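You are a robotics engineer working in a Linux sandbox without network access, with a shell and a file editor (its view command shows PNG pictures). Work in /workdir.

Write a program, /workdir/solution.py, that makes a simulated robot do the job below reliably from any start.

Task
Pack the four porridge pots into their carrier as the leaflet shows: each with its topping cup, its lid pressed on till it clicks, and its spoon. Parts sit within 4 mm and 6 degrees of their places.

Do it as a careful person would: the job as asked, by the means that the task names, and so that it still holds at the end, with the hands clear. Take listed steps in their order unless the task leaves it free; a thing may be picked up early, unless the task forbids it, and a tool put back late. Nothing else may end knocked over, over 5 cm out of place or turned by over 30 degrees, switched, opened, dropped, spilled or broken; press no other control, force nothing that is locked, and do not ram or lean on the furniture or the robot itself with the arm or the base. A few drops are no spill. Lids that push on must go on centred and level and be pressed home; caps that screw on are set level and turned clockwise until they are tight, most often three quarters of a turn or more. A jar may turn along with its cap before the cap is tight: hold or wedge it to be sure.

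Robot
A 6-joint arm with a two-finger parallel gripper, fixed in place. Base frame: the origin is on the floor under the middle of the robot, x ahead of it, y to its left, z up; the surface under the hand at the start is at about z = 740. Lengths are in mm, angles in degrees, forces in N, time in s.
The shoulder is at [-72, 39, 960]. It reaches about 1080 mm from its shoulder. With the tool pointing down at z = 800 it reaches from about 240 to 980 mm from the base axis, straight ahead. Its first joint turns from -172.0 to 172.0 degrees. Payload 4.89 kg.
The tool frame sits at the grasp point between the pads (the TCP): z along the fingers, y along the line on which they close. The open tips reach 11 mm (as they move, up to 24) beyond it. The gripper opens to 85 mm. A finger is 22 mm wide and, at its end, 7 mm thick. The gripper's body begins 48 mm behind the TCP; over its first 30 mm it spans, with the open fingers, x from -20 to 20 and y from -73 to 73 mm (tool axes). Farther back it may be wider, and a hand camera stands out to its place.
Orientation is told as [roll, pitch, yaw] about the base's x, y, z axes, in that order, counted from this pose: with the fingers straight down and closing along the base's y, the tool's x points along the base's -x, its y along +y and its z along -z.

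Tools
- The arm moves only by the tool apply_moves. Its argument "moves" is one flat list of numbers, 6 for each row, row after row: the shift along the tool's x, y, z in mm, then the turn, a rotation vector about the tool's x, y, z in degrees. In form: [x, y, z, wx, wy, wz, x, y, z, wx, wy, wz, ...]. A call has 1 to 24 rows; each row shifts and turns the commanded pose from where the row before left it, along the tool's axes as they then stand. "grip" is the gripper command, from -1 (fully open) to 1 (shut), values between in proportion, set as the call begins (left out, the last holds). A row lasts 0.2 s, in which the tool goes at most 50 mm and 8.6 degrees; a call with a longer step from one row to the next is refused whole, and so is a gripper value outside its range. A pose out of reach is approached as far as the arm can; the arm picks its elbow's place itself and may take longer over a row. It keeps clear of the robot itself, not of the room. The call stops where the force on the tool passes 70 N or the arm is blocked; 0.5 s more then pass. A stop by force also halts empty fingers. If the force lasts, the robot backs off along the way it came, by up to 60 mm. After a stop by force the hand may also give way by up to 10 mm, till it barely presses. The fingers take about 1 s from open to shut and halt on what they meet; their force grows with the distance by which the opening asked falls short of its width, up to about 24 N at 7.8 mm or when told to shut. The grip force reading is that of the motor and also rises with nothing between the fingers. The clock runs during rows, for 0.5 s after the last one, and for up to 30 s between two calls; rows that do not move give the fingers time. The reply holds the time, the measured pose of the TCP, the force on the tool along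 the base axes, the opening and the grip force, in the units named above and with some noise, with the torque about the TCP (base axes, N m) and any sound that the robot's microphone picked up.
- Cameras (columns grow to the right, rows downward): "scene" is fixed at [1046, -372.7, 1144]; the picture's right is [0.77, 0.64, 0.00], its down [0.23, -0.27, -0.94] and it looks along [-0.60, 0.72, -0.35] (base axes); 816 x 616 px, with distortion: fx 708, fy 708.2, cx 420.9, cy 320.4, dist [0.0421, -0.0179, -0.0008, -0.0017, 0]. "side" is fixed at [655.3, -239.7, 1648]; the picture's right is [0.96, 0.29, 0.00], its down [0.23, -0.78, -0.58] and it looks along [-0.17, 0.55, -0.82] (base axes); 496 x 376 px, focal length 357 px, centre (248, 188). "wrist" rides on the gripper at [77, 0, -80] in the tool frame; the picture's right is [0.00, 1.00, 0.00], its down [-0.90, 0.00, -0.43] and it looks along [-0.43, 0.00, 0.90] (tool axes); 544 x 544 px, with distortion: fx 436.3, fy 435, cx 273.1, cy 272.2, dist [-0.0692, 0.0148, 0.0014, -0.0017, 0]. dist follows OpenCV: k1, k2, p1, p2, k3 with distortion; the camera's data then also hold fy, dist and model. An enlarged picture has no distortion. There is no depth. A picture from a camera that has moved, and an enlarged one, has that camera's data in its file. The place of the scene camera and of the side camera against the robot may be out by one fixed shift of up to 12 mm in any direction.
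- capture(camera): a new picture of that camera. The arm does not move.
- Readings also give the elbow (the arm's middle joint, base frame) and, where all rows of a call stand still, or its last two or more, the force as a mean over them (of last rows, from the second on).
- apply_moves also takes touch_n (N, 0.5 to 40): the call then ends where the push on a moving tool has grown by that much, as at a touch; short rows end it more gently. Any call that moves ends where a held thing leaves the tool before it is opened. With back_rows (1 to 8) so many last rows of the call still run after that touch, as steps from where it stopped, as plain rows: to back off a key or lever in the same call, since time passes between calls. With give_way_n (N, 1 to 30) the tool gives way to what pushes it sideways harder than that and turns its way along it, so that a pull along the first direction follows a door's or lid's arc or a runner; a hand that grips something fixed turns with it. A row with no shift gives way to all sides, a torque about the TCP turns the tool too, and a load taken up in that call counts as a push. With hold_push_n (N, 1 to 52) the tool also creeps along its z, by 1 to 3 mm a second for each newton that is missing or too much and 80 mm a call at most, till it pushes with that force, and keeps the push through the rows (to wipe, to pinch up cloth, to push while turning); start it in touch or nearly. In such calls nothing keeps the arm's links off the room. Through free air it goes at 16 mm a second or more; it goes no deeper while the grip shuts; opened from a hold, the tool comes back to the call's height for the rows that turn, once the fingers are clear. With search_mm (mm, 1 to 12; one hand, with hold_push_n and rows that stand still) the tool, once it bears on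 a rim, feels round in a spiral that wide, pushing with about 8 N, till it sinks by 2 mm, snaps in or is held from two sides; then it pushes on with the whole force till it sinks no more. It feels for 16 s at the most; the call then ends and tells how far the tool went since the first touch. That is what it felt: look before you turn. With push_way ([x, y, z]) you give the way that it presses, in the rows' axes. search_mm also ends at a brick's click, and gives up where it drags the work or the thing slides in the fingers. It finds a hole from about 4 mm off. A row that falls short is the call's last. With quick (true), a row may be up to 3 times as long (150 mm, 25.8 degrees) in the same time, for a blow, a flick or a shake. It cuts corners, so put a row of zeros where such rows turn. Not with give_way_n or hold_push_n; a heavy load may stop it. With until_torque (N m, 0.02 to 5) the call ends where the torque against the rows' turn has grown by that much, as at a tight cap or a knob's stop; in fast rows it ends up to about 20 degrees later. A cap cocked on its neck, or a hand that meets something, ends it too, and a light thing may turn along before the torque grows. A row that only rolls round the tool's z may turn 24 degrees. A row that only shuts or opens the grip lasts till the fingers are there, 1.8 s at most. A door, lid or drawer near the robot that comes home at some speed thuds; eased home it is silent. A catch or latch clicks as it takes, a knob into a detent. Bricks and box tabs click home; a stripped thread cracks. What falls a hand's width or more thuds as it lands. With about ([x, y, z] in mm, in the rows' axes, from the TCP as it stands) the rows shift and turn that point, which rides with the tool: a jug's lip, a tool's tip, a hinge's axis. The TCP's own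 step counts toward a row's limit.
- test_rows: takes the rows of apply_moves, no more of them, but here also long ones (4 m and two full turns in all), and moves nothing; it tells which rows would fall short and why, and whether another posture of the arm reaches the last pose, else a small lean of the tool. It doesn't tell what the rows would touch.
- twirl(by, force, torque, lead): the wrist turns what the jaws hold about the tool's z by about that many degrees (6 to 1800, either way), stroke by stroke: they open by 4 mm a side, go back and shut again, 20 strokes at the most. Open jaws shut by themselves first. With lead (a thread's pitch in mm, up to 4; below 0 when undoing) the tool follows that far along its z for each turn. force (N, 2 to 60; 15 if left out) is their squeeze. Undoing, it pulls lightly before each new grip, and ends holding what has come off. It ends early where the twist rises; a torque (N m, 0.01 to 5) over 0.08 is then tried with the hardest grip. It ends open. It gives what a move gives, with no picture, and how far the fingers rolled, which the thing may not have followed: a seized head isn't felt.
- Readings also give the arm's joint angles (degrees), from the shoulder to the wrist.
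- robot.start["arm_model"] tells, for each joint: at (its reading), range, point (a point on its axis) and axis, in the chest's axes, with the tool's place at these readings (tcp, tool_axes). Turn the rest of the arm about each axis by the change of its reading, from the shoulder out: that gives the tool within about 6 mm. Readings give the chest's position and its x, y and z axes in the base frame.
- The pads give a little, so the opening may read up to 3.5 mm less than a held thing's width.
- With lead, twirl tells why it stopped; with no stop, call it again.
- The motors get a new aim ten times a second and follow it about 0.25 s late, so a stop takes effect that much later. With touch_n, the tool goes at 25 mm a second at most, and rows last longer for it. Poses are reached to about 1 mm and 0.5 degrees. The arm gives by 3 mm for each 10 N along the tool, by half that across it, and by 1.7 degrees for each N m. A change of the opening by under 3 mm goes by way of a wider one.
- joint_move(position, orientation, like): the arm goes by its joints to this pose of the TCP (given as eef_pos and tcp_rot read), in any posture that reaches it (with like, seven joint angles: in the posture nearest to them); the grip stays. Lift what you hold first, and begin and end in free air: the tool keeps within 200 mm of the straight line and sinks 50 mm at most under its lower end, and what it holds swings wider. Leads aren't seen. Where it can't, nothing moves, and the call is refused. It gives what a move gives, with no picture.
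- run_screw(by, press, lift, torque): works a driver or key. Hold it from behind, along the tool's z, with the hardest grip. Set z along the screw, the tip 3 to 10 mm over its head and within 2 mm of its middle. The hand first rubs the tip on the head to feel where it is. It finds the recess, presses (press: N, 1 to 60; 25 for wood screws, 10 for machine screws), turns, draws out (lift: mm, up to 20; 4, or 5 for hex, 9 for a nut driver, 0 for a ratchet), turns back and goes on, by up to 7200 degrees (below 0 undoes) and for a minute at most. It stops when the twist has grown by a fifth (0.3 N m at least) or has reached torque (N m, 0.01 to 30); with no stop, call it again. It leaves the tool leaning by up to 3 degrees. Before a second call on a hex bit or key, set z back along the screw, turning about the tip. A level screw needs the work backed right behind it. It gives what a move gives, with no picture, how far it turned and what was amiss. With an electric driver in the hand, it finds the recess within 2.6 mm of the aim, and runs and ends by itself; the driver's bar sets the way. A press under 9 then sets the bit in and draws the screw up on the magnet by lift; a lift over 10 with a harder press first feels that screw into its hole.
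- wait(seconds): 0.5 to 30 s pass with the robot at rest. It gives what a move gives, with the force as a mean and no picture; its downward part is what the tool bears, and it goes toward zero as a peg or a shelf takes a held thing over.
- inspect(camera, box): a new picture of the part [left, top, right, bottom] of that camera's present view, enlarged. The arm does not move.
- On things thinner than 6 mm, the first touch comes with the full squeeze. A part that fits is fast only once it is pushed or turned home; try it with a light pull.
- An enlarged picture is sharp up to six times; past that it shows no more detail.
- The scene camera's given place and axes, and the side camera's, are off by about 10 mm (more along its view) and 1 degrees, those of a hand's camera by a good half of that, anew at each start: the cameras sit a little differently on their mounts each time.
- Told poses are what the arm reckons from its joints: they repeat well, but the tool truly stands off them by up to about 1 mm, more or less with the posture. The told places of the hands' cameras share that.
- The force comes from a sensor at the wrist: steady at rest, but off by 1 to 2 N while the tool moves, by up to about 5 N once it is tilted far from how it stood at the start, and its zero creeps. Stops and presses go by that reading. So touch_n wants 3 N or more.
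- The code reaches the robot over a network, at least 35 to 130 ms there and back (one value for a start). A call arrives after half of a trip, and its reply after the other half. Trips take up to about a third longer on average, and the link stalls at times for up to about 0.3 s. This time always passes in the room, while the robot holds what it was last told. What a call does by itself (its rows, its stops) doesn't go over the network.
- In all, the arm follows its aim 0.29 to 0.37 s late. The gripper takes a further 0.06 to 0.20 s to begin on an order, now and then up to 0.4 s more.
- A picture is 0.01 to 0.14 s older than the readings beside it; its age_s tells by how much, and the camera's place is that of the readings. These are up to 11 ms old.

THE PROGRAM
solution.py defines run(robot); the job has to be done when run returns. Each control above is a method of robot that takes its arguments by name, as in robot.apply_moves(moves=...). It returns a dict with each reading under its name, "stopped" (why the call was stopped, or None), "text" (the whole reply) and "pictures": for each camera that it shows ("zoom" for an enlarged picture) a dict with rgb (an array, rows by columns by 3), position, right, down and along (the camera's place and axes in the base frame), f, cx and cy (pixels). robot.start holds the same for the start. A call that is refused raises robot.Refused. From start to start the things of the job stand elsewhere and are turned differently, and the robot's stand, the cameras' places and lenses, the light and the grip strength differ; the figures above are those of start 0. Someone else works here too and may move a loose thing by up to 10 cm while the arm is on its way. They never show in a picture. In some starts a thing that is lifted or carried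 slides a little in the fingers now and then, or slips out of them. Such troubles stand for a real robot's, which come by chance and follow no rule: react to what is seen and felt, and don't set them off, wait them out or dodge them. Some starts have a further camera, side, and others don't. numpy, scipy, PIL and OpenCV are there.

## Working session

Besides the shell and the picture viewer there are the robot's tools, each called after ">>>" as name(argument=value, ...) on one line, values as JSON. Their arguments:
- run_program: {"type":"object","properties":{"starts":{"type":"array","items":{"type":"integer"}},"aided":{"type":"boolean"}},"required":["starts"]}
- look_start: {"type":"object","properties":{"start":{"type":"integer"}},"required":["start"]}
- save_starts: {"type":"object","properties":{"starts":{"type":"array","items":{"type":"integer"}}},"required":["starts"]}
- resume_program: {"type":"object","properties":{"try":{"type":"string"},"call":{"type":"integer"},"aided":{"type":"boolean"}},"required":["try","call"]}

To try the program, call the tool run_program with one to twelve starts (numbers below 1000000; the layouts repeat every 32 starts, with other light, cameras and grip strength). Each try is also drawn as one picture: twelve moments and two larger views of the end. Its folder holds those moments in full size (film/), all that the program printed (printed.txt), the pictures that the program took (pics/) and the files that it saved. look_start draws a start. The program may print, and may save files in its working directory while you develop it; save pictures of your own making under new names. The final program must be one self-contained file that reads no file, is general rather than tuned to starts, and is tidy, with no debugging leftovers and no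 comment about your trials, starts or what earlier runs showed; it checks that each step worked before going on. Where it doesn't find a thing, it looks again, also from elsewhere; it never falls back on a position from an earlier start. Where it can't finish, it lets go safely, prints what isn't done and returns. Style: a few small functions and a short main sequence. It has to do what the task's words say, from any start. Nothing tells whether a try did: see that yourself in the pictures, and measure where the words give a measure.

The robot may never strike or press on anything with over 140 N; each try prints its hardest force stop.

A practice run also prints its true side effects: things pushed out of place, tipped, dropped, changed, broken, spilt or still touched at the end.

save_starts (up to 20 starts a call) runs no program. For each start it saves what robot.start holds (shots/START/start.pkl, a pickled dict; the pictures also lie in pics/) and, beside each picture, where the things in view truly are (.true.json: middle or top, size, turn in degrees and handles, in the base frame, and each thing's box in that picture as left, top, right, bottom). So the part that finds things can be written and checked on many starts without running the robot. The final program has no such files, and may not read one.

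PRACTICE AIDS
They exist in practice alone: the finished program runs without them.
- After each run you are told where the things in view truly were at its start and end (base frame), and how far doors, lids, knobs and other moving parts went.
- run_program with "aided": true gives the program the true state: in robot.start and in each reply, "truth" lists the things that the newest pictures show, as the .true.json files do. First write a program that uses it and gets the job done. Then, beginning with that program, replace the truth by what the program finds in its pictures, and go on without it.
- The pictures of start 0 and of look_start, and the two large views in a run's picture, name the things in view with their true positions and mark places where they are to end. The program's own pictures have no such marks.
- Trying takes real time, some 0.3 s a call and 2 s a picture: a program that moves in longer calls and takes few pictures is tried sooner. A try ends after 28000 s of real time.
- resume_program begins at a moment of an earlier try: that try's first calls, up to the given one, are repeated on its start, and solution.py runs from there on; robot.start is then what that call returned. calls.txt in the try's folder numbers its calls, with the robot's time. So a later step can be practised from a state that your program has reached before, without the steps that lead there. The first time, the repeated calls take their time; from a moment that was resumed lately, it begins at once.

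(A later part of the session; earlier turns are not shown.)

```bash
cd /workdir && ls -la . src dev && cat dev/build.sh && cat dev/tail.py && wc -l src/*
```

```text
.:
total 100
drwxr-xr-x 10 agent agent  4096 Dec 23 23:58 .
drwxr-xr-x 22 root  root   4096 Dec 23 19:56 ..
drwxr-xr-x  2 agent agent  4096 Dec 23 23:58 dev
drwxr-xr-x  2 agent agent  4096 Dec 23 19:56 pics
drwxr-xr-x 43 agent agent  4096 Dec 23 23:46 runs
drwxr-xr-x 34 agent agent  4096 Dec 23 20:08 shots
-rw-r--r--  1 agent agent 56803 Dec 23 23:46 solution.py
drwxr-xr-x  2 agent agent  4096 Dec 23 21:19 src
drwxr-xr-x  2 agent agent  4096 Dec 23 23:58 src_v1
drwxr-xr-x  3 agent agent  4096 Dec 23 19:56 start0
drwxr-xr-x  2 agent agent  4096 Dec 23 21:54 view

dev:
total 116
drwxr-xr-x  2 agent agent 4096 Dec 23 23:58 .
drwxr-xr-x 10 agent agent 4096 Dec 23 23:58 ..
-rw-r--r--  1 agent agent 2433 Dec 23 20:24 base.py
-rwxr-xr-x  1 agent agent  239 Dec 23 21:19 build.sh
-rw-r--r--  1 agent agent 3994 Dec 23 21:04 closeup_prog.py
-rw-r--r--  1 agent agent 2764 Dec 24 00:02 data.py
-rw-r--r--  1 agent agent 4882 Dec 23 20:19 meas.py
-rw-r--r--  1 agent agent  712 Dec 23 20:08 mont.py
-rw-r--r--  1 agent agent 2063 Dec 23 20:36 stats.py
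-rw-r--r--  1 agent agent  218 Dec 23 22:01 sum.sh
-rw-r--r--  1 agent agent 3444 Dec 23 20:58 survey_prog.py
-rw-r--r--  1 agent agent 1018 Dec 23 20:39 t1.py
-rw-r--r--  1 agent agent  766 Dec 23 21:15 t10.py
-rw-r--r--  1 agent agent 1132 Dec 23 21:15 t11.py
-rw-r--r--  1 agent agent 1191 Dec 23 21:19 t12.py
-rw-r--r--  1 agent agent 1343 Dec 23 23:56 t13.py
-rw-r--r--  1 agent agent  835 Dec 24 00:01 t14.py
-rw-r--r--  1 agent agent 2000 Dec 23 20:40 t2.py
-rw-r--r--  1 agent agent  856 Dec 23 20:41 t3.py
-rw-r--r--  1 agent agent 2517 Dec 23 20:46 t4.py
-rw-r--r--  1 agent agent 1912 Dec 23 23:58 t5.py
-rw-r--r--  1 agent agent 1659 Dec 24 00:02 t6.py
-rw-r--r--  1 agent agent  703 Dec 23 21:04 t7.py
-rw-r--r--  1 agent agent 3034 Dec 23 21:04 t8.py
-rw-r--r--  1 agent agent 1419 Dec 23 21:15 t9.py
-rw-r--r--  1 agent agent 4621 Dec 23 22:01 tail.py
-rw-r--r--  1 agent agent  818 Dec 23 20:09 truth.py

src:
total 72
drwxr-xr-x  2 agent agent  4096 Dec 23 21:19 .
drwxr-xr-x 10 agent agent  4096 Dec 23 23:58 ..
-rw-r--r--  1 agent agent 19927 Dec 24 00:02 a_vision.py
-rw-r--r--  1 agent agent  8904 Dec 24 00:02 b_find.py
-rw-r--r--  1 agent agent 11198 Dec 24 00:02 c_plan.py
-rw-r--r--  1 agent agent 19857 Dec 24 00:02 d_run.py
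#!/bin/sh
cd /workdir; cat src/a_vision.py src/b_find.py src/c_plan.py src/d_run.py > solution.py
[ "$1" = final ] || cat dev/tail.py >> solution.py
python3 -c "import ast;ast.parse(open('/workdir/solution.py').read())"; wc -l solution.py

# ================= dev tail =================
import pickle, time, traceback, os
np.set_printoptions(suppress=True, precision=1, linewidth=200)
_log = open('log.txt', 'w', buffering=1)
_D = dict(job=None, view=None, n=0, calls=0, truth=[], quiet=0, pics=[])
def print(*a):
    _log.write('%d| ' % _D['calls'] + ' '.join(map(str, a)) + '\n')
def _flush():
    v, job = _D['view'], _D['job']
    if v is None: return
    _D['view'] = None
    im = cv2.resize(v.rgb[..., ::-1].copy(), None, fx=1.5, fy=1.5, interpolation=cv2.INTER_CUBIC)
    for t in job.others():
        if t.shape is HOLDER or not v.sees(t.hull).any() or (t.middle - v.eye) @ v.pose[:3, 2] < 20: continue
        P, N, pol = contour(t, v, job.others(t))
        if len(P):
            for (u, w), p in zip(v.project(apply(t.pose, P)), pol):
                cv2.circle(im, (int((u + .5) * 24 - 8), int((w + .5) * 24 - 8)), 13, (255, 0, 255) if p else (255, 255, 0), -1, cv2.LINE_AA, 4)
    cv2.imwrite('o%03d.jpg' % v.n, im, [1, 80])
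_KNOWN = {'time_s','eef_pos','tcp_rot','ft_force','torque','width','gripper_force','joint angles','elbow','chest position','chest axes',"joints allow a turn about the tool's z of",'mean force'}
class _Robot:
    def __init__(s, r): s.r = r; s.start = r.start; s.Refused = r.Refused
    def __getattr__(s, name):
        def call(**kw):
            if name != 'capture': _flush()
            r = getattr(s.r, name)(**kw); _D['calls'] += 1
            if 'truth' in r: _D['truth'] = r['truth']
            if name != 'capture':
                extra = [l[:130] for l in r['text'].split('\n') if l.split(':')[0] not in _KNOWN and 'as much as was asked' not in l and not l.startswith('truth')]
                if extra or 'touch_n' in kw or 'hold_push_n' in kw or len(kw.get('moves', ())) == 6:
                    print('   mv', {k: round(v, 2) for k, v in kw.items() if k != 'moves' and not isinstance(v, list)}, r['eef_pos'], 'F', r['ft_force'], 'w', r['width'], *extra)
            return r
        return call
def _true(t):
    c = [u for u in _D['truth'] if u['name'].split()[-1] == t.shape.name]
    if not c: return ''
    u = min(c, key=lambda u: np.linalg.norm(t.middle - u['centre']))
    return 'ERR %s tilt %.0f/%d' % (t.middle - u['centre'], t.tilt, u['tilt'])
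_look = Arm.look
def _l(s):
    _flush(); v = _look(s); v.n = _D['calls']; _D['view'] = v
    _D['pics'].append(dict(n=v.n, hand=v.hand, opening=v.opening, error=s.lens.error, tint=s.lens.tint, told=v.told, truth=_D['truth'],
                           things=[(str(t), t.pose) for t in _D['job'].others()]))
    return v
Arm.look = _l
_fit = fit
def fit(thing, views, *a, **k):
    b = thing.at(thing.pose); q = _fit(thing, views, *a, **k)
    if not _D['quiet']: print('   fit', thing, len(views), '%.2f' % q, 'by', thing.middle - b.middle, '%.1f' % Rotation.from_matrix((inverse(b.pose) @ thing.pose)[:3, :3]).magnitude().__mul__(57.3), _true(thing))
    return q
def _quiet(f):
    def g(*a, **k):
        _D['quiet'] += 1
        try: return f(*a, **k)
        finally: _D['quiet'] -= 1
    return g
find_part, find_marked = _quiet(find_part), _quiet(find_marked)
def _wrap(name, show):
    f = getattr(Job, name)
    def g(s, *a, **k):
        r = f(s, *a, **k); print(name, *[x for x in a if isinstance(x, Thing)], show(s, a, r)); return r
    setattr(Job, name, g)
_wrap('plan', lambda s, a, r: 'lean %.0f w %.0f slant %.0f/%.0f roll %.0f/%.0f stretch %.0f final %s' % (angle(r[0].tool[:3, 2], -Z), r[0].width, angle(r[1][:3, 2], -Z), angle(r[2][:3, 2], -Z), posture(r[1])[1], posture(r[2])[1], posture(r[1])[2], r[3]))
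_wrap('spot', lambda s, a, r: r and '%s tilt %.0f' % (a[0].middle, a[0].tilt))
_wrap('insert', lambda s, a, r: '%s off %s' % (r, (inverse(s.seat(a[0])) @ a[0].pose)[:3, 3]))
_wrap('seated', lambda s, a, r: r)
_wrap('park', lambda s, a, r: a[0].middle)
_wrap('search_carrier', lambda s, a, r: s.carrier.middle)
_wrap('survey', lambda s, a, r: 'lens %s fixtures %d' % (s.arm.lens.error[:3, 3], len(s.fixtures)))
_init = Job.__init__
def _i(s, robot): _D['job'] = s; _init(s, robot)
Job.__init__ = _i
_sb = Setback.__init__
def _s(s, *a): _sb(s, *a); print('SETBACK', *a)
Setback.__init__ = _s
_run = run
def run(robot):
    t0 = time.process_time()
    try: _run(_Robot(robot))
    except Exception: print('CRASH', traceback.format_exc())
    _flush(); job = _D['job']
    print('END packed', len(job.packed), 'cpu %.0f' % (time.process_time() - t0))
    g = np.clip((job.ground.astype(int) - 700) * 2, 0, 255).astype(np.uint8); cv2.imwrite('ground.png', g[::-2, ::2])
    pickle.dump(_D['pics'], open('looks.pkl', 'wb'))
  433 src/a_vision.py
  175 src/b_find.py
  213 src/c_plan.py
  435 src/d_run.py
 1256 total
```

```bash
cd /workdir && cat src/a_vision.py
```

```text
"""Pack four porridge pots, each with topping cup, lid and spoon, into their carrier.

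Everything is located by fitting the parts' outlines to pictures from the wrist camera.
Poses are 4 x 4 matrices in the base frame; lengths are in mm, angles in degrees.
"""
from dataclasses import dataclass
from itertools import cycle, product

import cv2
import numpy as np
from scipy.ndimage import gaussian_filter1d
from scipy.spatial.transform import Rotation

TABLE, TRAY_TOP = 740.0, 750.0
X, Y, Z = np.eye(3)


# ---------------------------------------------------------------- geometry

def unit(v):
    return v / np.maximum(np.linalg.norm(v, axis=-1, keepdims=True), 1e-9)


def shift(offset):
    pose = np.eye(4)
    pose[:3, 3] = offset
    return pose


def turn(rotvec):
    pose = np.eye(4)
    pose[:3, :3] = Rotation.from_rotvec(rotvec, degrees=True).as_matrix()
    return pose


def apply(pose, points):
    return points @ pose[:3, :3].T + pose[:3, 3]


def inverse(pose):
    return np.linalg.inv(pose)


def heading(v):
    return np.degrees(np.arctan2(v[1], v[0]))


def angle(a, b):
    return np.degrees(np.arccos(np.clip(unit(a) @ unit(b), -1, 1)))


def line(a, b, count):
    """Points on a segment, each followed by its tangent."""
    a, b = np.array(a, float), np.array(b, float)
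    points = a + (np.arange(count)[:, None] + 0.5) / count * (b - a)
    return np.hstack([points, np.tile(b - a, (count, 1))])


def ellipse(centre, u, v, count):
    t = np.linspace(0, 2 * np.pi, count, endpoint=False)[:, None]
    return np.hstack([centre + np.cos(t) * u + np.sin(t) * v, np.cos(t) * v - np.sin(t) * u])


def rectangle(centre, u, v, counts):
    corners = [centre - u - v, centre + u - v, centre + u + v, centre - u + v]
    return np.vstack([line(corners[k - 1], corners[k], counts[(k + 1) % 2]) for k in range(4)])


def box_corners(low, high):
    return np.stack(np.meshgrid(*zip(low, high)), -1).reshape(-1, 3).astype(float)


# ---------------------------------------------------------------- shapes
# A shape tells its edges as seen from an eye, and what fills a point of its own frame:
# 0 air, 1 material of the part's colour, 2 other material.

class Round:
    """A solid of revolution about z: an outer profile of (z, radius), a bore of (radius, from z, to z),
    the rings that show as edges, a band of the wall in another colour, and the material of its filling."""

    def __init__(self, name, profile, bore, rings, band=(0, 0), filling=1):
        self.name, self.bore, self.band, self.filling = name, bore, band, filling
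        self.zs, self.rs = np.array(profile, float).T
        self.height = self.zs[-1]
        self.centre = Z * self.height / 2
        self.rings = np.vstack([ellipse(Z * z, X * r, Y * r, 44) for z, r in rings])
        levels = np.r_[self.zs, np.arange(8, self.height, 8)]
        self.hull = np.vstack([ellipse(Z * z, X * r, Y * r, 16)[:, :3]
                               for z, r in zip(levels, np.interp(levels, self.zs, self.rs))])

    def solid(self, p):
        return np.hypot(p[..., 0], p[..., 1]) < np.interp(p[..., 2], self.zs, self.rs, 0, 0)

    def material(self, p):
        radius, low, high = self.bore
        z, r = p[..., 2], np.hypot(p[..., 0], p[..., 1])
        wall = np.where((z > self.band[0]) & (z < self.band[1]), 2, 1)
        inside = np.where(z > high, 1, np.where(z > low, 0, np.where(z > low - 2, self.filling, wall)))
        return self.solid(p) * np.where(r < radius, inside, wall)

    def edges(self, eye):
        found = [self.rings]
        for z0, z1, r0, r1 in zip(self.zs, self.zs[1:], self.rs, self.rs[1:]):
            grazing = (r0 + (r1 - r0) * (eye[2] - z0) / (z1 - z0)) / np.hypot(*eye[:2])
            if z1 - z0 > 5 and abs(grazing) < 1:
                for a in np.arctan2(eye[1], eye[0]) + np.arccos(grazing) * np.array([-1, 1]):
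                    out = np.array([np.cos(a), np.sin(a), 0])
                    found.append(line(out * r0 + Z * z0, out * r1 + Z * z1, int((z1 - z0) / 3.5)))
        return np.vstack(found)


class Outlined:
    """A shape whose edges are the same from every side."""

    def edges(self, eye):
        return self.outline

    def material(self, p):
        return self.solid(p) * 2


class Spoon(Outlined):
    """Stands on its handle, wide along x, with the bowl's hollow facing -y."""
    name, height, centre = "spoon", 109.0, Z * 54.5
    outline = np.vstack(
        [line((x, y, 0), (x, y, 74), 20) for x in (-5, 5) for y in (-2, 2)]
        + [rectangle(Z * 0.0, X * 5, Y * 2, (4, 2))]
        + [ellipse(np.array([0, y, 91]), X * 12.5 * k, Z * 18 * k, n)
           for y, k, n in ((-2.2, 1, 36), (-1.2, 1, 36), (3.3, 0.5, 24), (4.1, 0.15, 8))])
    hull = outline[::2, :3]

    def solid(self, p):
        x, y, z = np.moveaxis(p, -1, 0)
        bowl = np.hypot(x / 12.5, (z - 91) / 18)
        handle = (abs(x) < 5) & (abs(y) < 2) & (z > 0) & (z < 76)
        return handle | ((bowl < 1) & (y > -2.2) & (y < np.interp(bowl, (0.15, 0.5, 1), (4.1, 3.3, -1.2))))

    material = solid


class Block(Outlined):
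    """A box that stands on its origin, with the outlines of the openings in its top."""

    def __init__(self, name, half_x, half_y, height, *openings):
        self.name, self.centre, self.half = name, Z * height / 2, np.array([half_x, half_y, height / 2])
        self.hull = box_corners(self.centre - self.half, self.centre + self.half)
        counts = (int(half_x / 6) + 4, int(half_y / 6) + 4)
        self.outline = np.vstack([rectangle(Z * height, X * half_x, Y * half_y, counts), *openings])

    def solid(self, p):
        return (abs(p - self.centre) < self.half - Z * 0.2).all(-1)


class Leaflet(Outlined):
    """An A3 card that faces -y and leans back; its marks are the four lids in the drawing from above."""
    name, up = "leaflet", np.array([0, 0.479, 0.878])
    centre = up * 153
    marks = up * 76 + np.outer([76, 109.4, 142.9, 176.3], X)
    hull = np.vstack([line(X * -210, (-210, 146, 268), 30)[:, :3], line(X * 210, (210, 146, 268), 30)[:, :3],
                      box_corners((-210, 0, 0), (210, 150, 5))])

    def __init__(self):
        self.outline = np.vstack([ellipse(mark, X * 12.6, self.up * 12.6, 16) for mark in self.marks]
                                 + [rectangle(self.centre, X * 210, self.up * 148.5, (30, 20))])

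    def solid(self, p):
        x, y, z = np.moveaxis(p, -1, 0)
        return (abs(x) < 210) & (z > 4) & (z < 265) & (abs(y - z * self.up[1] / self.up[2] - 5.5) < 5)


POT = Round("pot", [(0, 24), (3, 26.15), (74.9, 26.15), (75, 28.9), (78, 28.9), (78.1, 26), (85, 26)], (23.9, 45, 99),
            [(0, 24), (3, 26.15), (35, 26.25), (60.2, 26.25), (75, 28.9), (78, 28.9), (85, 26), (85, 23.9)], (35, 60.2), 2)
CUP_PROFILE = [(0, 19), (17.9, 22.8), (18, 26), (28, 26)]
CUP_RINGS = [(0, 19), (18, 26), (28, 26), (28, 24.35)]
CUP = Round("cup", CUP_PROFILE, (24.35, 22, 99), CUP_RINGS)
PLAIN_CUP = Round("cup", CUP_PROFILE, (24.35, 28, 99), CUP_RINGS, (-1, 99))
LID = Round("lid", [(0, 29.45), (19.3, 29.45)], (27.5, -1, 17), [(0, 29.45), (0, 27.5), (19.3, 29.45)])
SPOON, LEAFLET = Spoon(), Leaflet()
HOLES = np.array([[x, 14.0, 33.0] for x in (-117, -39, 39, 117)])
SLOTS = HOLES - Y * 52
CARRIER = Block("carrier", 160, 52, 33, *(ellipse(hole, X * 26.9, Y * 26.9, 36) for hole in HOLES),
                *(rectangle(slot, X * 5.9, Y * 2.75, (4, 2)) for slot in SLOTS))
HOLDER = Block("holder", 13.75, 8.75, 20, rectangle(Z * 20, X * 6.25, Y * 3.1, (16, 8)))
TRAY = Block("tray", 117.7, 150, 10)


@dataclass(eq=False)
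class Thing:
    shape: object
    colour: str = None
    pose: np.ndarray = None

    @property
    def middle(self):
        return apply(self.pose, self.shape.centre)

    @property
    def hull(self):
        return apply(self.pose, self.shape.hull)

    @property
    def tilt(self):
        return angle(self.pose[:3, 2], Z)

    @property
    def standing_spoon(self):
        return self.shape is SPOON and self.tilt < 20

    def at(self, pose):
        return Thing(self.shape, self.colour, pose)

    def __str__(self):
        return f"{self.colour} {self.shape.name}"


def tip_length(opening):
    """How far the fingertips reach beyond the TCP."""
    return np.interp(opening, (0, 10, 30, 52, 60, 70, 85), (24.3, 24.5, 23.6, 20.6, 19.1, 16.4, 11))


def finger_boxes(opening):
    """Tip, finger and knuckle of either finger, as opposite corners in the tool frame."""
    tip, half = tip_length(opening), opening / 2
    return [((-x, side * half, tip - back), (x, side * (half + y), tip - front))
            for side in (-1, 1) for x, y, front, back in ((11, 8, 0, 7), (11, 14, 7, 38), (19, 31, 38, 62))]


# ---------------------------------------------------------------- pictures

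# Ranges of hue (degrees) and saturation once the picture is white-balanced.
COLOURS = {"red": (-7, 12, 0.40, 2), "yellow": (36.5, 64, 0.47, 2), "green": (90, 175, 0.24, 2),
           "blue": (200, 245, 0.30, 2), "raspberry": (-45, -6, 0.22, 2), "hazelnut": (10, 28, 0.54, 2),
           "banana": (37.5, 64, 0.14, 0.5), "wood": (18, 40, 0.24, 0.7)}


def white_balance(images):
    """The colour of the trays and walls, which are the commonest pale things."""
    pixels = np.vstack([rgb[::5, ::5].reshape(-1, 3) for rgb in images]).astype(np.float32)
    top = pixels.max(1)
    pixels = pixels[(pixels.min(1) > 0.7 * top) & (top > 90) & (top < 250)]
    tints = pixels / pixels.mean(1, keepdims=True)
    tint = np.median(tints, 0)
    for _ in range(3):
        tint = np.median(tints[np.argsort(abs(tints - tint).max(1))[:len(tints) // 2]], 0)
    return tint


def sample(image, uv):
    flat = np.clip(uv, -9, 9999).reshape(len(uv), -1, 2).astype(np.float32)
    values = cv2.remap(image, flat, None, cv2.INTER_LINEAR, borderMode=cv2.BORDER_CONSTANT)
    return values.reshape(uv.shape[:-1] + image.shape[2:])


class Lens:
    """What all pictures of one camera share: its colour cast and the error of its told place."""

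    def __init__(self, tint):
        self.tint, self.error = tint, np.eye(4)


class View:
    def __init__(self, picture, lens, hand=None, opening=None):
        self.rgb, self.lens, self.hand, self.opening = picture["rgb"], lens, hand, opening
        self.told = shift(picture["position"])
        self.told[:3, :3] = Rotation.from_matrix(np.c_[picture["right"], picture["down"], picture["along"]]).as_matrix()
        self.focal = np.array([picture["f"], picture.get("fy", picture["f"])])
        self.principal = np.array([picture["cx"], picture["cy"]])
        self.dist = np.array(picture.get("dist", np.zeros(5)), float)
        self.tones = cv2.GaussianBlur(np.log(self.rgb.astype(np.float32) + 30), (0, 0), 0.6)
        self.masks = {}
        self.cover_fingers()

    def cover_fingers(self):
        self.free = np.zeros(self.rgb.shape[:2], np.float32)
        self.free[3:-3, 3:-3] = 1
        for low, high in finger_boxes(self.opening) if self.hand is not None else ():
            self.blank(self.free, apply(self.hand, box_corners(low, high)))

    @property
    def pose(self):
        return self.told @ self.lens.error

    @property
    def eye(self):
        return self.pose[:3, 3]

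    def project(self, points):
        local = apply(inverse(self.pose), points)
        x, y = np.moveaxis(np.clip(local[..., :2] / np.maximum(local[..., 2:], 1), -2, 2), -1, 0)
        k1, k2, p1, p2, k3 = self.dist
        r2 = x * x + y * y
        radial = 1 + r2 * (k1 + r2 * (k2 + r2 * k3))
        bent = [x * radial + 2 * p1 * x * y + p2 * (r2 + 2 * x * x), y * radial + 2 * p2 * x * y + p1 * (r2 + 2 * y * y)]
        return np.stack(bent, -1) * self.focal + self.principal

    def on_plane(self, uv, z):
        """Where the rays of these pixels meet the level z."""
        flat = ((np.reshape(uv, (-1, 1, 2)) - self.principal) / self.focal).astype(float)
        rays = np.c_[cv2.undistortPoints(flat, np.eye(3), self.dist)[:, 0], np.ones(len(flat))] @ self.pose[:3, :3].T
        return self.eye + rays * (z - self.eye[2]) / np.minimum(rays[:, 2:], -1e-3)

    def pixel_size(self, points):
        return (points - self.eye) @ self.pose[:3, 2] / self.focal[0]

    def grain(self, points):
        """The step in which edges are sought: a pixel, but never finer than the shapes are known."""
        return np.hypot(self.pixel_size(points), 0.35)

    def sees(self, points):
        return sample(self.free, self.project(points)) > 0.9

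    def blank(self, image, points):
        cv2.fillConvexPoly(image, cv2.convexHull(self.project(points).round().astype(np.int32)), 0)

    def mask(self, colour):
        """For each pixel, from 0 to 1, how well it has this colour."""
        if colour not in self.masks:
            balanced = cv2.GaussianBlur(self.rgb / self.lens.tint, (0, 0), 0.9).astype(np.float32)
            hue, saturation, value = cv2.split(cv2.cvtColor(balanced, cv2.COLOR_RGB2HSV))
            hue, light = (hue + 60) % 360 - 60, value / np.median(value)
            if colour == "slot":
                margin = (0.55 - value / (1 + cv2.morphologyEx(value, cv2.MORPH_CLOSE, np.ones((25, 25))))) / 0.1
            elif colour == "chocolate":
                margin = np.minimum(np.log(0.38 / (light + 0.01)) / 0.7, (0.62 - saturation) / 0.16)
            else:
                h0, h1, s0, s1 = COLOURS[colour]
                margin = np.minimum.reduce([(hue - h0) / 3, (h1 - hue) / 3, (saturation - s0) / 0.08,
                                            (s1 - saturation) / 0.08, (light - 0.15) / 0.1])
            self.masks[colour] = (np.clip(margin + 0.5, 0, 1) * 255).astype(np.uint8)
        return self.masks[colour]

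    def blobs(self, colour, z, smallest, largest, free=None):
        """Middles, on the level z, of the patches of a colour with an area in this range (mm2)."""
        mask = (self.mask(colour) > 127) & ((self.free if free is None else free) > 0)
        _, _, stats, middles = cv2.connectedComponentsWithStats(mask.astype(np.uint8))
        places = self.on_plane(middles[1:], z) if len(middles) > 1 else np.zeros((0, 3))
        areas = stats[1:, cv2.CC_STAT_AREA] * self.pixel_size(places) ** 2
        return places[(areas > smallest) & (areas < largest) & (stats[1:, cv2.CC_STAT_AREA] > 5)]


# ---------------------------------------------------------------- outline fitting

RAY_STEPS = np.r_[np.arange(-90, -4, 1.6), np.arange(-4, 4, 0.4), np.arange(4, 70, 1.6)].astype(np.float32)


def hidden(points, eye, others):
    """Which of the points lie behind one of the other things."""
    rays, covered = unit(eye - points), np.zeros(len(points), bool)
    for other in others:
        radius = np.linalg.norm(other.shape.hull - other.shape.centre, axis=1).max()
        nearest = ((other.middle - points) * rays).sum(1)
        near = (np.linalg.norm(points + rays * nearest[:, None] - other.middle, axis=1) < radius) & (nearest > -radius)
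        if near.any():
            steps = np.maximum(nearest[near, None] + np.linspace(-radius, radius, 40), 2)
            path = points[near, None] + steps[..., None] * rays[near, None]
            covered[near] |= other.shape.solid(apply(inverse(other.pose), path)).any(1)
    return covered


def contour(thing, view, others=()):
    """The thing's visible edge points in its own frame, their normals across the line of sight, and their
    polarity: 1 where the thing's colour lies behind the normal only, -1 ahead of it only, else 0."""
    eye = apply(inverse(thing.pose), view.eye)
    edges = thing.shape.edges(eye)
    edges = edges[view.sees(apply(thing.pose, edges[:, :3]))]
    if len(edges):
        edges = edges[~hidden(apply(thing.pose, edges[:, :3]), view.eye, others)]
    points, rays = edges[:, :3], unit(edges[:, :3] - eye)
    normals = unit(np.cross(edges[:, 3:], rays))
    depth, painted = [], []
    for side in (-0.45, 0.45):
        path = (points + side * normals)[:, None].astype(np.float32) + rays[:, None].astype(np.float32) * RAY_STEPS[:, None]
        material = thing.shape.material(path)
        first = (material > 0).argmax(1)
        hit = material[np.arange(len(points)), first]
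        depth.append(np.where(hit > 0, RAY_STEPS[first], np.inf))
        painted.append((hit == 1).astype(int))
    seen = np.maximum(*depth) > -0.9
    return points[seen], normals[seen], (painted[0] - painted[1])[seen]


def match_edges(view, colour, points, normals, polarity, reach):
    """For each point the way (in grains) along its normal to the best edge within reach, and that edge's quality."""
    steps = np.arange(-reach - 3, reach + 3.1, 0.5)
    uv = view.project(points[:, None] + (normals * view.grain(points)[:, None])[:, None] * steps[:, None])
    slope = np.linalg.norm(gaussian_filter1d(sample(view.tones, uv), 1.2, axis=1, order=1), axis=2)
    quality = slope / (slope + 0.015)
    if polarity.any():
        member = sample(view.mask(colour), uv) / 255.0
        drop = polarity[:, None] * (np.roll(member, 5, 1) - np.roll(member, -5, 1))
        quality = quality * np.where(polarity[:, None] == 0, 1, np.clip(0.15 + 1.3 * drop, 0, 1))
    peak = (slope >= np.roll(slope, 1, 1)) & (slope >= np.roll(slope, -1, 1)) & (abs(steps) <= reach)
    quality = quality * peak * (sample(view.free, uv) > 0.9)
    best = (quality * np.exp(-0.5 * (steps / reach) ** 2)).argmax(1).clip(1, len(steps) - 2)
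    rows = np.arange(len(points))
    before, top, after = (slope[rows, best + k] for k in (-1, 0, 1))
    between = np.clip((before - after) / np.minimum(before - 2 * top + after, -1e-9) / 2, -0.5, 0.5)
    return steps[best] + between * 0.5, quality[rows, best]


def fit(thing, views, spread, reaches=(10, 6, 4, 2.5, 2), others=(), calibrate=False):
    """Move the thing's pose till its edges lie on those in the views; tells the share that then does.
    spread is the pose's uncertainty: shifts along and turns about its own axes. With calibrate
    the error of the camera's told place is fitted too. The last unknown is how far the colour bleeds."""
    stiffness = np.r_[spread, [10, 10, 15, 1, 1, 1] if calibrate else [], 0.6] ** -2.0
    centre, moved, support = thing.shape.centre, np.zeros(len(stiffness)), 0.0
    for stage, reach in enumerate(reaches):
        if stage % 2 == 0:
            contours = [(view, *contour(thing, view, others)) for view in views]
        matches = []
        for view, points, normals, polarity in contours:
            use = (polarity != 0) | (reach < 5) | (not polarity.any())
            if use.sum() >= 8:
                placed, turned = apply(thing.pose, points[use]), normals[use] @ thing.pose[:3, :3].T
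                row = [normals[use], np.radians(np.cross(points[use] - centre, normals[use]))]
                if calibrate:
                    row += [-v @ view.pose[:3, :3] for v in (turned, np.radians(np.cross(placed - view.eye, turned)))]
                matches.append((np.c_[np.hstack(row) / view.grain(placed)[:, None], polarity[use]], np.where(polarity[use], 1, 0.3),
                                *match_edges(view, thing.colour, placed, turned, polarity[use], reach)))
        if not matches:
            return 0.0
        rows, telling, ways, quality = map(np.concatenate, zip(*matches))
        step = np.zeros(len(stiffness))
        for scale in (0.6, 0.3, 0.2, 0.2):
            weighted = rows.T * (2 * quality / reach) ** 2 / (1 + ((ways - rows @ step) / (scale * reach)) ** 2)
            step = np.linalg.solve(weighted @ rows + np.diag(stiffness), weighted @ ways - stiffness * moved)
        moved[:-1] += step[:-1]
        thing.pose = thing.pose @ shift(centre + step[:3]) @ turn(step[3:6]) @ shift(-centre)
        if calibrate:
            views[0].lens.error = views[0].lens.error @ shift(step[6:9]) @ turn(step[9:12])
        good = np.minimum(quality * 1.5, 1) * np.exp(-0.5 * ((ways - rows @ step) / 0.9) ** 2)
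        support = good @ telling / (telling.sum() + 10)
    return support
```

```bash
cd /workdir && cat src/b_find.py
```

```text
# ---------------------------------------------------------------- finding things

DAYS = [("red", "hazelnut"), ("yellow", "chocolate"), ("green", "raspberry"), ("blue", "banana")]
LEVEL = (15, 15, 0.01, 0.01, 0.01, 15)
LOOSE = (6, 6, 6, 15, 15, 20)


def rows_of_four(marks, found):
    """Level poses that bring at least three of four marks onto the places found for each."""
    spacing, poses = np.linalg.norm(marks[1] - marks[0]), []
    for k in range(3):
        for a, b in product(found[k], found[k + 1]):
            if abs(np.linalg.norm(b - a) / spacing - 1) < 0.15:
                pose = shift((a + b) / 2) @ turn(Z * heading(b - a)) @ shift(-marks[k:k + 2].mean(0))
                hits = sum((np.linalg.norm(places - mark, axis=1) < spacing / 5).any()
                           for places, mark in zip(found, apply(pose, marks)))
                if hits >= 3 and not any(np.allclose(apply(pose, marks), apply(p, marks), atol=6) for p in poses):
                    poses.append(pose)
    return poses


def find_marked(shape, marks, colours, views, spread=LEVEL, riders=(), others=(), least=0.62):
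    """The pose of the carrier or the leaflet, from its row of four marks, or None.
    riders are things that stand in it, with their poses in its frame."""
    best = None
    for view in views:
        found = [view.blobs(colour, TABLE + marks[0, 2], 20, 150 if colour == "slot" else 1500) for colour in colours]
        for pose in rows_of_four(marks, found):
            thing, hiding = Thing(shape, None, pose), [*others, *(rider.at(pose @ rider.pose) for rider in riders)]
            fit(thing, [view], spread, (12, 8, 6, 4), hiding)
            support = fit(thing, views, spread, (6, 4, 3, 2), hiding)
            if support > least:
                best, least = thing.pose, support
    return best


def sight_carrier(view):
    """The carrier's pose in one view of a camera whose place is still in doubt."""
    return find_marked(CARRIER, SLOTS, ["slot"] * 4, [view], (15, 15, 20, 1, 1, 6), least=0.68)


def calibrate(carrier, views):
    """Find the camera's true place on the hand and the carrier's pose; tells how well they then agree."""
    sightings = [(view, pose) for view in views if (pose := sight_carrier(view)) is not None]
    if len(sightings) < 2:
        return 0.0
    rows = np.vstack([np.c_[view.pose[:3, :3], -X, -Y] for view, _ in sightings])
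    found = np.linalg.lstsq(rows, np.concatenate([Z * TABLE - pose[:3, 3] for _, pose in sightings]), rcond=0.05)[0]
    views[0].lens.error = views[0].lens.error @ shift(found[:3])
    carrier.pose = shift([*found[3:], TABLE]) @ turn(Z * heading(sightings[-1][1][:3, 0]))
    for reaches in ((12, 8, 6, 4), (4, 3, 2, 2)):
        for view in views:
            view.cover_fingers()
        support = fit(carrier, views, LEVEL, reaches, calibrate=True)
    return support


def find_trays(spoons, views, others):
    """The trays under the spoons that stand in their holders, and those holders."""
    trays, holders = [], []
    for spoon in spoons:
        if spoon.pose is not None and spoon.standing_spoon:
            holders.append(Thing(HOLDER, None, spoon.pose))
            for side in (-50, 50):
                tray = Thing(TRAY, None, spoon.pose @ shift([side, 128, -10]))
                if fit(tray, views, LEVEL, (14, 10, 6, 4, 3), others) > 0.5:
                    trays.append(tray)
    return trays + holders


def tipped(tilts, count, spins=(0,)):
    """Attitudes with these tilts, each in so many directions."""
    return [turn(Z * yaw) @ turn(Y * tilt) @ turn(Z * spin)
            for tilt, spin, yaw in product(tilts, spins, np.arange(count) * 360 / count)]


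def attitudes(shape):
    """Groups of ways in which a part may rest, the likeliest first."""
    if shape is SPOON:
        return [tipped([0], 12), tipped([90], 36, (90, -90)), tipped([45, 68, 112, 135], 24, (90, -90))]
    if shape is POT:
        return [tipped([0], 1), tipped([14, 27], 8), tipped([90], 24), tipped([50, 75, 105], 16) + tipped([180], 1)]
    return [tipped([0], 1), tipped([14, 27], 8), tipped([50, 72, 90], 16) + tipped([180], 1)]


def rested(thing, place):
    """The thing's pose, turned as it is, with its middle over the place and its lowest point on it."""
    return shift(place - np.r_[thing.middle[:2], thing.hull[:, 2].min()]) @ thing.pose


def freedom(part):
    """A spoon can only stand in a holder or a slot; anything else may rest at a slant."""
    return (6, 6, 0.01, 1, 1, 15) if part.standing_spoon else LOOSE


def colour_patches(part, views, others, level):
    """Places on a level where the views show the part's colour, other than on things that are known."""
    spots = []
    for view in views:
        free = view.free.copy()
        for other in others:
            if other.colour == part.colour or other.shape is LEAFLET:
                view.blank(free, other.hull)
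        spots += list(view.blobs(part.colour, level + min(10 + part.shape.centre[2], 45), 90, 7000, free))
    spots, places = np.reshape(spots, (-1, 3)), []
    spots = spots[np.hypot(spots[:, 0], spots[:, 1]) < 1250]
    while len(spots) and len(places) < 24:
        near = np.linalg.norm(spots[:, None] - spots, axis=2) < 35
        cluster = near[near.sum(1).argmax()]
        places.append(np.r_[spots[cluster, :2].mean(0), level])
        spots = spots[~cluster]
    return places


def best_shift(thing, views, others):
    """Slide the thing to where its outline best parts its colour from the rest; tells how well."""
    lifts = [10] if thing.standing_spoon else [0, 10]
    shifts = np.array(list(product(range(-45, 46, 3), range(-45, 46, 3), lifts)), float)
    total, count = np.zeros(len(shifts)), 25
    for view in views:
        points, normals, polarity = contour(thing, view, others)
        keep = np.flatnonzero(polarity)[::2]
        moves = view.project(thing.middle + shifts) - view.project(thing.middle)
        for offset, sign in ((-1.7, 1), (3.5, -1)) if len(keep) else ():
            uv = view.project(apply(thing.pose, points[keep] + offset * polarity[keep, None] * normals[keep]))
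            total += sample(view.mask(thing.colour), uv + moves[:, None]).sum(1) / 255 * sign
        count += len(keep)
    thing.pose = shift(shifts[total.argmax()]) @ thing.pose
    return total.max() / count


def best_views(place, views):
    """The four views that show most of the room around the place from nearest."""
    around = place + np.array(list(product((-35, 0, 35), repeat=3)))
    shown = [(view.sees(around).mean(), view) for view in views]
    shown.sort(key=lambda pair: -pair[0] ** 2 / np.linalg.norm(pair[1].eye - place))
    return [view for share, view in shown[:4] if share > 0.25]


def plausible(thing, others):
    """Whether the thing rests on something and doesn't share its room with another part."""
    tops = [other.hull[:, 2].max() for other in others if np.linalg.norm((other.middle - thing.middle)[:2]) < 170]
    return TABLE - 7 < thing.hull[:, 2].min() < max([TRAY_TOP, *tops]) + 10 and not any(
        other.shape.name == thing.shape.name and np.linalg.norm(other.middle - thing.middle) < 15 for other in others)


def settle(part, eye):
    """Slide the part along the line of sight, where its place is least sure, till it rests on the table or a tray."""
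    low, sight = part.hull[:, 2].min(), unit(part.middle - eye)
    gap = min((TABLE - low, TRAY_TOP - low), key=abs)
    if abs(gap) < 4.5 and sight[2] < -0.5:
        part.pose = shift(sight * gap / sight[2]) @ part.pose


def find_part(part, views, others):
    """The part's pose wherever the views show it, on the table or on top of the carrier and its pots; or None."""
    carrier, best, least = next(other for other in others if other.shape is CARRIER), None, 0.42
    for level, group in product((TABLE, TABLE + 33, TABLE + 70, TABLE + 98), attitudes(part.shape)):
        guesses = []
        for place in colour_patches(part, views, others, level):
            near = [other for other in others if np.linalg.norm(other.middle - place) < 250]
            for attitude in group if level == TABLE or carrier in near else ():
                guess = part.at(rested(part.at(attitude), place))
                guesses.append((best_shift(guess, best_views(guess.middle, views)[:3], near), guess))
        for _, guess in sorted(guesses, key=lambda scored: -scored[0])[:4]:
            chosen = best_views(guess.middle, views)
            fit(guess, chosen, freedom(guess), (8, 6, 6, 5), others)
            holder = [Thing(HOLDER, None, guess.pose)] if guess.standing_spoon else []
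            support = fit(guess, chosen, freedom(guess), (5, 4, 3, 2), others + holder)
            if support > least and plausible(guess, others):
                best, least = guess.pose, support + 0.03
        if least > (0.55 if part.shape is SPOON else 0.65):
            break
    return best
```

```bash
cd /workdir && cat src/c_plan.py
```

```text
# ---------------------------------------------------------------- reach and room

BASE = np.array([60.0, 0.0, 960.0])
DOWN = turn(Y * 180)
CELL, SPAN = 2.0, 1300.0
MARGINS = np.array([0, 2, 4, 8, 14, 22, 34, 48, 62, 76])
ROOMY = 14


def posture(hands):
    """For tool poses: the first and last joints' angles, the arm's stretch, and the middles of the wrist's housings."""
    x, y, z, tcp = np.moveaxis(hands[..., :3, :], -1, 0)
    outer = tcp - 242 * z
    east, north = (outer - BASE)[..., 0], (outer - BASE)[..., 1]
    swing = np.arctan2(north, east) - np.arcsin(np.minimum(134 / np.hypot(east, north), 1))
    across = np.stack([-np.sin(swing), np.cos(swing), 0 * swing], -1)
    link = unit(np.cross(z, across))
    inner = outer - 100 * link
    roll = np.degrees(np.arctan2((link * y).sum(-1), -(link * x).sum(-1)))
    stretch = np.linalg.norm(inner - 134 * across - BASE, axis=-1)
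    return np.degrees(swing), roll, stretch, np.stack([outer, inner, inner - 65 * across, inner - 130 * across], -2)


def reachable(hands, limit=808):
    """Within the joints' ranges, and not so high and near on the left that the arm would meet the robot's body."""
    swing, roll, stretch, housings = posture(hands)
    x, y, z = np.moveaxis(housings[..., 0, :] - BASE, -1, 0)
    return (abs(roll) < 168) & (stretch < limit) & (np.hypot(x, y) > np.where(swing > 30, 245 + z / 2, 280))


def hand_points(*openings):
    """Points that fill the hand at these openings, each with its radius, in the tool frame."""
    def filled(low, high, step, radius):
        axes = [np.linspace(a, b, int(abs(b - a) / step) + 2) for a, b in zip(low, high)]
        return [(*point, radius) for point in product(*axes)]
    points = [(0, 0, z, 46) for z in (-120, -160, -200)]
    for low, high in (((-16, -69, -75), (16, 69, -52)), ((66, -14, -121), (98, 14, -80)), ((-54, -13, -116), (-34, 13, -70))):
        points += filled(low, high, 20, 8)
    for opening in openings:
        for low, high in finger_boxes(opening):
            points += filled(low, high, 15, 0)
    return np.array(points)


def cells(points):
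    return ((points[..., :2] + SPAN) / CELL).round().astype(np.int32).clip(0, int(2 * SPAN / CELL) - 1)


def level_ground(height):
    return np.full((int(2 * SPAN / CELL),) * 2, height, np.int16)


def paint(heights, points, height):
    outline = cv2.convexHull(cells(points))
    x, y, w, h = cv2.boundingRect(outline)
    inside = cv2.fillConvexPoly(np.zeros((h, w), np.uint8), outline - (x, y), 1) > 0
    window = heights[y:y + h, x:x + w]
    window[inside] = np.maximum(window[inside], round(height))


def map_ground(views):
    """Heights of the bare room: the table, and walls beyond all the wood that was seen."""
    ticks = np.arange(-SPAN, SPAN, 8.0)
    grid = np.stack([*np.meshgrid(ticks, ticks), np.full((len(ticks),) * 2, TABLE)], -1)
    wood = [ellipse(BASE, X * 300, Y * 300, 12)[:, :3]]
    for view in views:
        patch = cv2.erode((view.mask("wood") > 127).astype(np.uint8), np.ones((7, 7)))
        _, labels, stats, _ = cv2.connectedComponentsWithStats(patch)
        wide = np.r_[0, stats[1:, cv2.CC_STAT_AREA] > 8000].astype(np.float32)[labels]
        wood.append(grid[view.sees(grid) & (view.pixel_size(grid) > 0.2) & (sample(wide, view.project(grid)) > 0.9)])
    return cv2.fillConvexPoly(level_ground(3000), cv2.convexHull(cells(np.vstack(wood))), TABLE)


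class Obstacles:
    """The highest thing within each of the margins around every spot of the table."""

    def __init__(self, ground, things):
        heights = ground.copy()
        for thing in things:
            hull = thing.hull
            for level in np.arange(hull[:, 2].max(), hull[:, 2].min(), -6):
                paint(heights, hull[hull[:, 2] > level - 7], level)
        layers = [heights]
        for k in range(1, int(MARGINS[-1] / CELL) + 1):
            heights = cv2.dilate(heights, cv2.getStructuringElement(cv2.MORPH_CROSS if k % 2 else cv2.MORPH_RECT, (3, 3)))
            if k * CELL in MARGINS:
                layers.append(heights)
        self.layers = np.stack(layers, -1)

    def under(self, points):
        column, row = np.moveaxis(cells(points), -1, 0)
        return self.layers[row, column]

    def clearance(self, hands, points, gap=1.0):
        """For each tool pose, how far the points and the wrist keep sideways from all that they don't clear by the gap."""
        placed = np.concatenate([points[:, :3] @ hands[:, :3, :3].transpose(0, 2, 1) + hands[:, None, :3, 3], posture(hands)[3]], 1)
        radii = np.r_[points[:, 3], [60] * 4]
        free = ((placed[..., 2] - radii - gap)[..., None] > self.under(placed)).sum(-1)
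        return np.minimum((np.r_[-1, MARGINS][free] - radii).min(-1), ROOMY)


def sweep(start, goal, bow=0.0):
    """Tool poses on the way to the goal, bowed toward the base. The hand turns the way its last joint allows,
    and its lean changes evenly, so that what it holds stays upright."""
    def split(hand):
        x, y, z, w = Rotation.from_matrix((hand @ DOWN)[:3, :3]).as_quat()
        yaw, (swing, roll) = np.degrees(2 * np.arctan2(z, w)), posture(hand)[:2]
        lean = Rotation.from_matrix((turn(Z * -yaw) @ hand @ DOWN)[:3, :3]).as_rotvec(degrees=True)
        return np.r_[hand[:3, 3], lean, yaw + 360 * round((swing - roll - yaw) / 360)]
    a, b = split(start), split(goal)
    inward = unit((BASE - (a + b)[:3] / 2) * (1, 1, 0)) * bow
    count = int(max((np.linalg.norm(b[:3] - a[:3]) + 4 * bow) / 20, np.linalg.norm(b[3:] - a[3:]) / 3.5)) + 1
    steps = [(a + t * (b - a), 4 * t * (1 - t)) for t in np.linspace(0, 1, count + 1)]
    return np.array([shift(s[:3] + inward * bulge) @ turn(Z * s[6]) @ turn(s[3:6]) @ DOWN for s, bulge in steps])


def route(start, goal, obstacles, points):
    """The lowest roomy way: up, across and down, as a list of tool poses; None if there is no free one."""
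    best, most = None, 1
    for rise, bow in sorted(product((0, 25, 50, 80, 120, 170, 240), (0, 80, 180)), key=sum):
        level = min(start[2, 3], goal[2, 3]) + rise
        across = sweep(*(shift(Z * max(level - end[2, 3], 0)) @ end for end in (start, goal)), bow)
        room = obstacles.clearance(across, points, 18).min() if reachable(across[1:], 812).all() else -1
        if room > most:
            best, most = across, room
        if room >= ROOMY:
            break
    return None if best is None else [*sweep(start, best[0])[2::2], best[0], *best[::2], best[-1], *sweep(best[-1], goal)[::2], goal]


def parking_spots(obstacles, among, near):
    """Free, flat spots among the things, at an easy reach and not far from a place."""
    area = cv2.convexHull(np.array([thing.middle[:2] for thing in among], np.float32))
    spots = np.array([(x, y, 0) for x, y in product(np.arange(-1000.0, 1000, 20), repeat=2)
                      if cv2.pointPolygonTest(area, (x, y), False) > 0]).reshape(-1, 3)
    heights = obstacles.under(spots)
    spots[:, 2] = heights[:, 0]
    lowest = cv2.erode(obstacles.layers[..., 0], np.ones((45, 45)))[tuple(cells(spots).T[::-1])]
    room = MARGINS[(heights <= spots[:, 2:]).sum(1) - 1] * (lowest == spots[:, 2]) * (spots[:, 2] <= TRAY_TOP)
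    order = np.argsort(np.linalg.norm(spots - near, axis=1) / 20 - room + abs(np.hypot(*(spots - BASE)[:, :2].T) - 600) / 8)
    chosen = []
    for spot in spots[order][room[order] >= 48]:
        if all(np.linalg.norm(spot - other) > 80 for other in chosen):
            chosen.append(spot)
    return chosen[:7]


# ---------------------------------------------------------------- grasps

APPROACH = 80


@dataclass
class Grasp:
    """A way to hold a part: the tool's pose in the part's frame, the width held, the opening around the part,
    a cost for being less sure than others, and whether the part can be packed with it."""
    tool: np.ndarray
    width: float
    opening: float
    cost: float
    final: bool


def grasps(shape):
    def family(point, beyond, width, opening, leans, cost=0, spins=(0,)):
        """The fingers close on the point and reach so far beyond it, leaning from the part's axis."""
        return [Grasp(shift(point) @ turn(Z * spin) @ turn(Y * lean * side) @ DOWN @ shift(Z * (beyond - tip_length(width))),
                      width, opening, cost + min(lean, 45) / 2, lean < 40)
                for lean in leans for side in {1, -1 if lean % 180 else 1} for spin in spins]
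    slight, steep = (0, 12, 24, 35), (45, 60, 90, 120, 135, 180)
    if shape is POT:
        return family(Z * 76.5, 15, 57.3, 72, slight) + family(Z * 44, 14, 52, 72, steep[:5], 10)
    if shape is LID:
        return family(Z * 12, 7, 58.3, 72, slight[:3]) + family(Z * 13, 3, 58.3, 72, slight, 15) + family(Z * 8, 0, 58.3, 72, steep, 20)
    if shape is not SPOON:
        return family(Z * 23, 3, 52, 68, slight) + family(Z * 23, 0, 52, 68, steep[:3], 20) + family(Z * 19, -5, 52, 68, steep[3:], 20)
    found = family((0, 0.9, 91), 10, 6.5, 28, slight[:3], spins=(0, 180))
    for lean, (corner, cost) in product((45, 60, 90, 120), ((7, 0), (1, 10), (0, 25))):
        beyond = (corner - 11 * abs(np.cos(np.radians(lean)))) / np.sin(np.radians(lean))
        found += family(Z * 56, beyond, 10, 26, [lean], cost, (90, 270))
    return found


def grasp_costs(shape, pose, obstacles, current, placing=False):
    """For each grasp of the shape at this pose: the least cost, and the spin of the shape that has it."""
    spins = np.array([turn(Z * spin) for spin in (range(0, 360, 10) if isinstance(shape, Round) else [0])])
    found = []
    for grasp in grasps(shape):
        hands = pose @ spins @ grasp.tool
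        slant = np.degrees(np.arccos(np.clip(-hands[:, 2, 2], -1, 1)))
        stations = [hands, hands @ shift(Z * -35), hands @ shift(Z * -APPROACH), shift(Z * 45) @ hands]
        usable = (slant < 66) & np.all([reachable(h) for h in (*stations, shift(Z * 90) @ hands)], 0)
        costs = np.full(len(hands), np.inf)
        if usable.any() and (grasp.final or not placing):
            points = hand_points(grasp.width, grasp.width + 8 if placing else grasp.opening)
            room = np.min([obstacles.clearance(h[usable], points) for h in stations], 0)
            _, roll, stretch, _ = posture(hands[usable])
            costs[usable] = (np.where(room < 0, np.inf, 80 / (1 + np.maximum(room, 0) / 2)) + slant[usable] / 5
                             + abs(roll - posture(current)[1]) / 60 + np.maximum(abs(roll) - 140, 0) / 3
                             + np.maximum(stretch - 780, 0) / 2 + grasp.cost / 2)
        found.append((costs.min(), spins[costs.argmin()]))
    return [np.array(column) for column in zip(*found)]


def next_step(takes, puts):
    """Which place and grasp come next on the cheapest way to the first of the places, with new grips at up to
    three others; None if there is no such way. takes holds each grasp's cost now, puts its cost at each place."""
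    onward = np.r_[0, np.full(len(puts) - 1, np.inf)][:, None]
    for _ in range(3):
        onward[1:, 0] = (puts[1:] + (puts + onward).min(0)).min(1) + 100
    totals = takes + puts + onward
    return np.unravel_index(totals.argmin(), totals.shape) if totals.min() < np.inf else None
```

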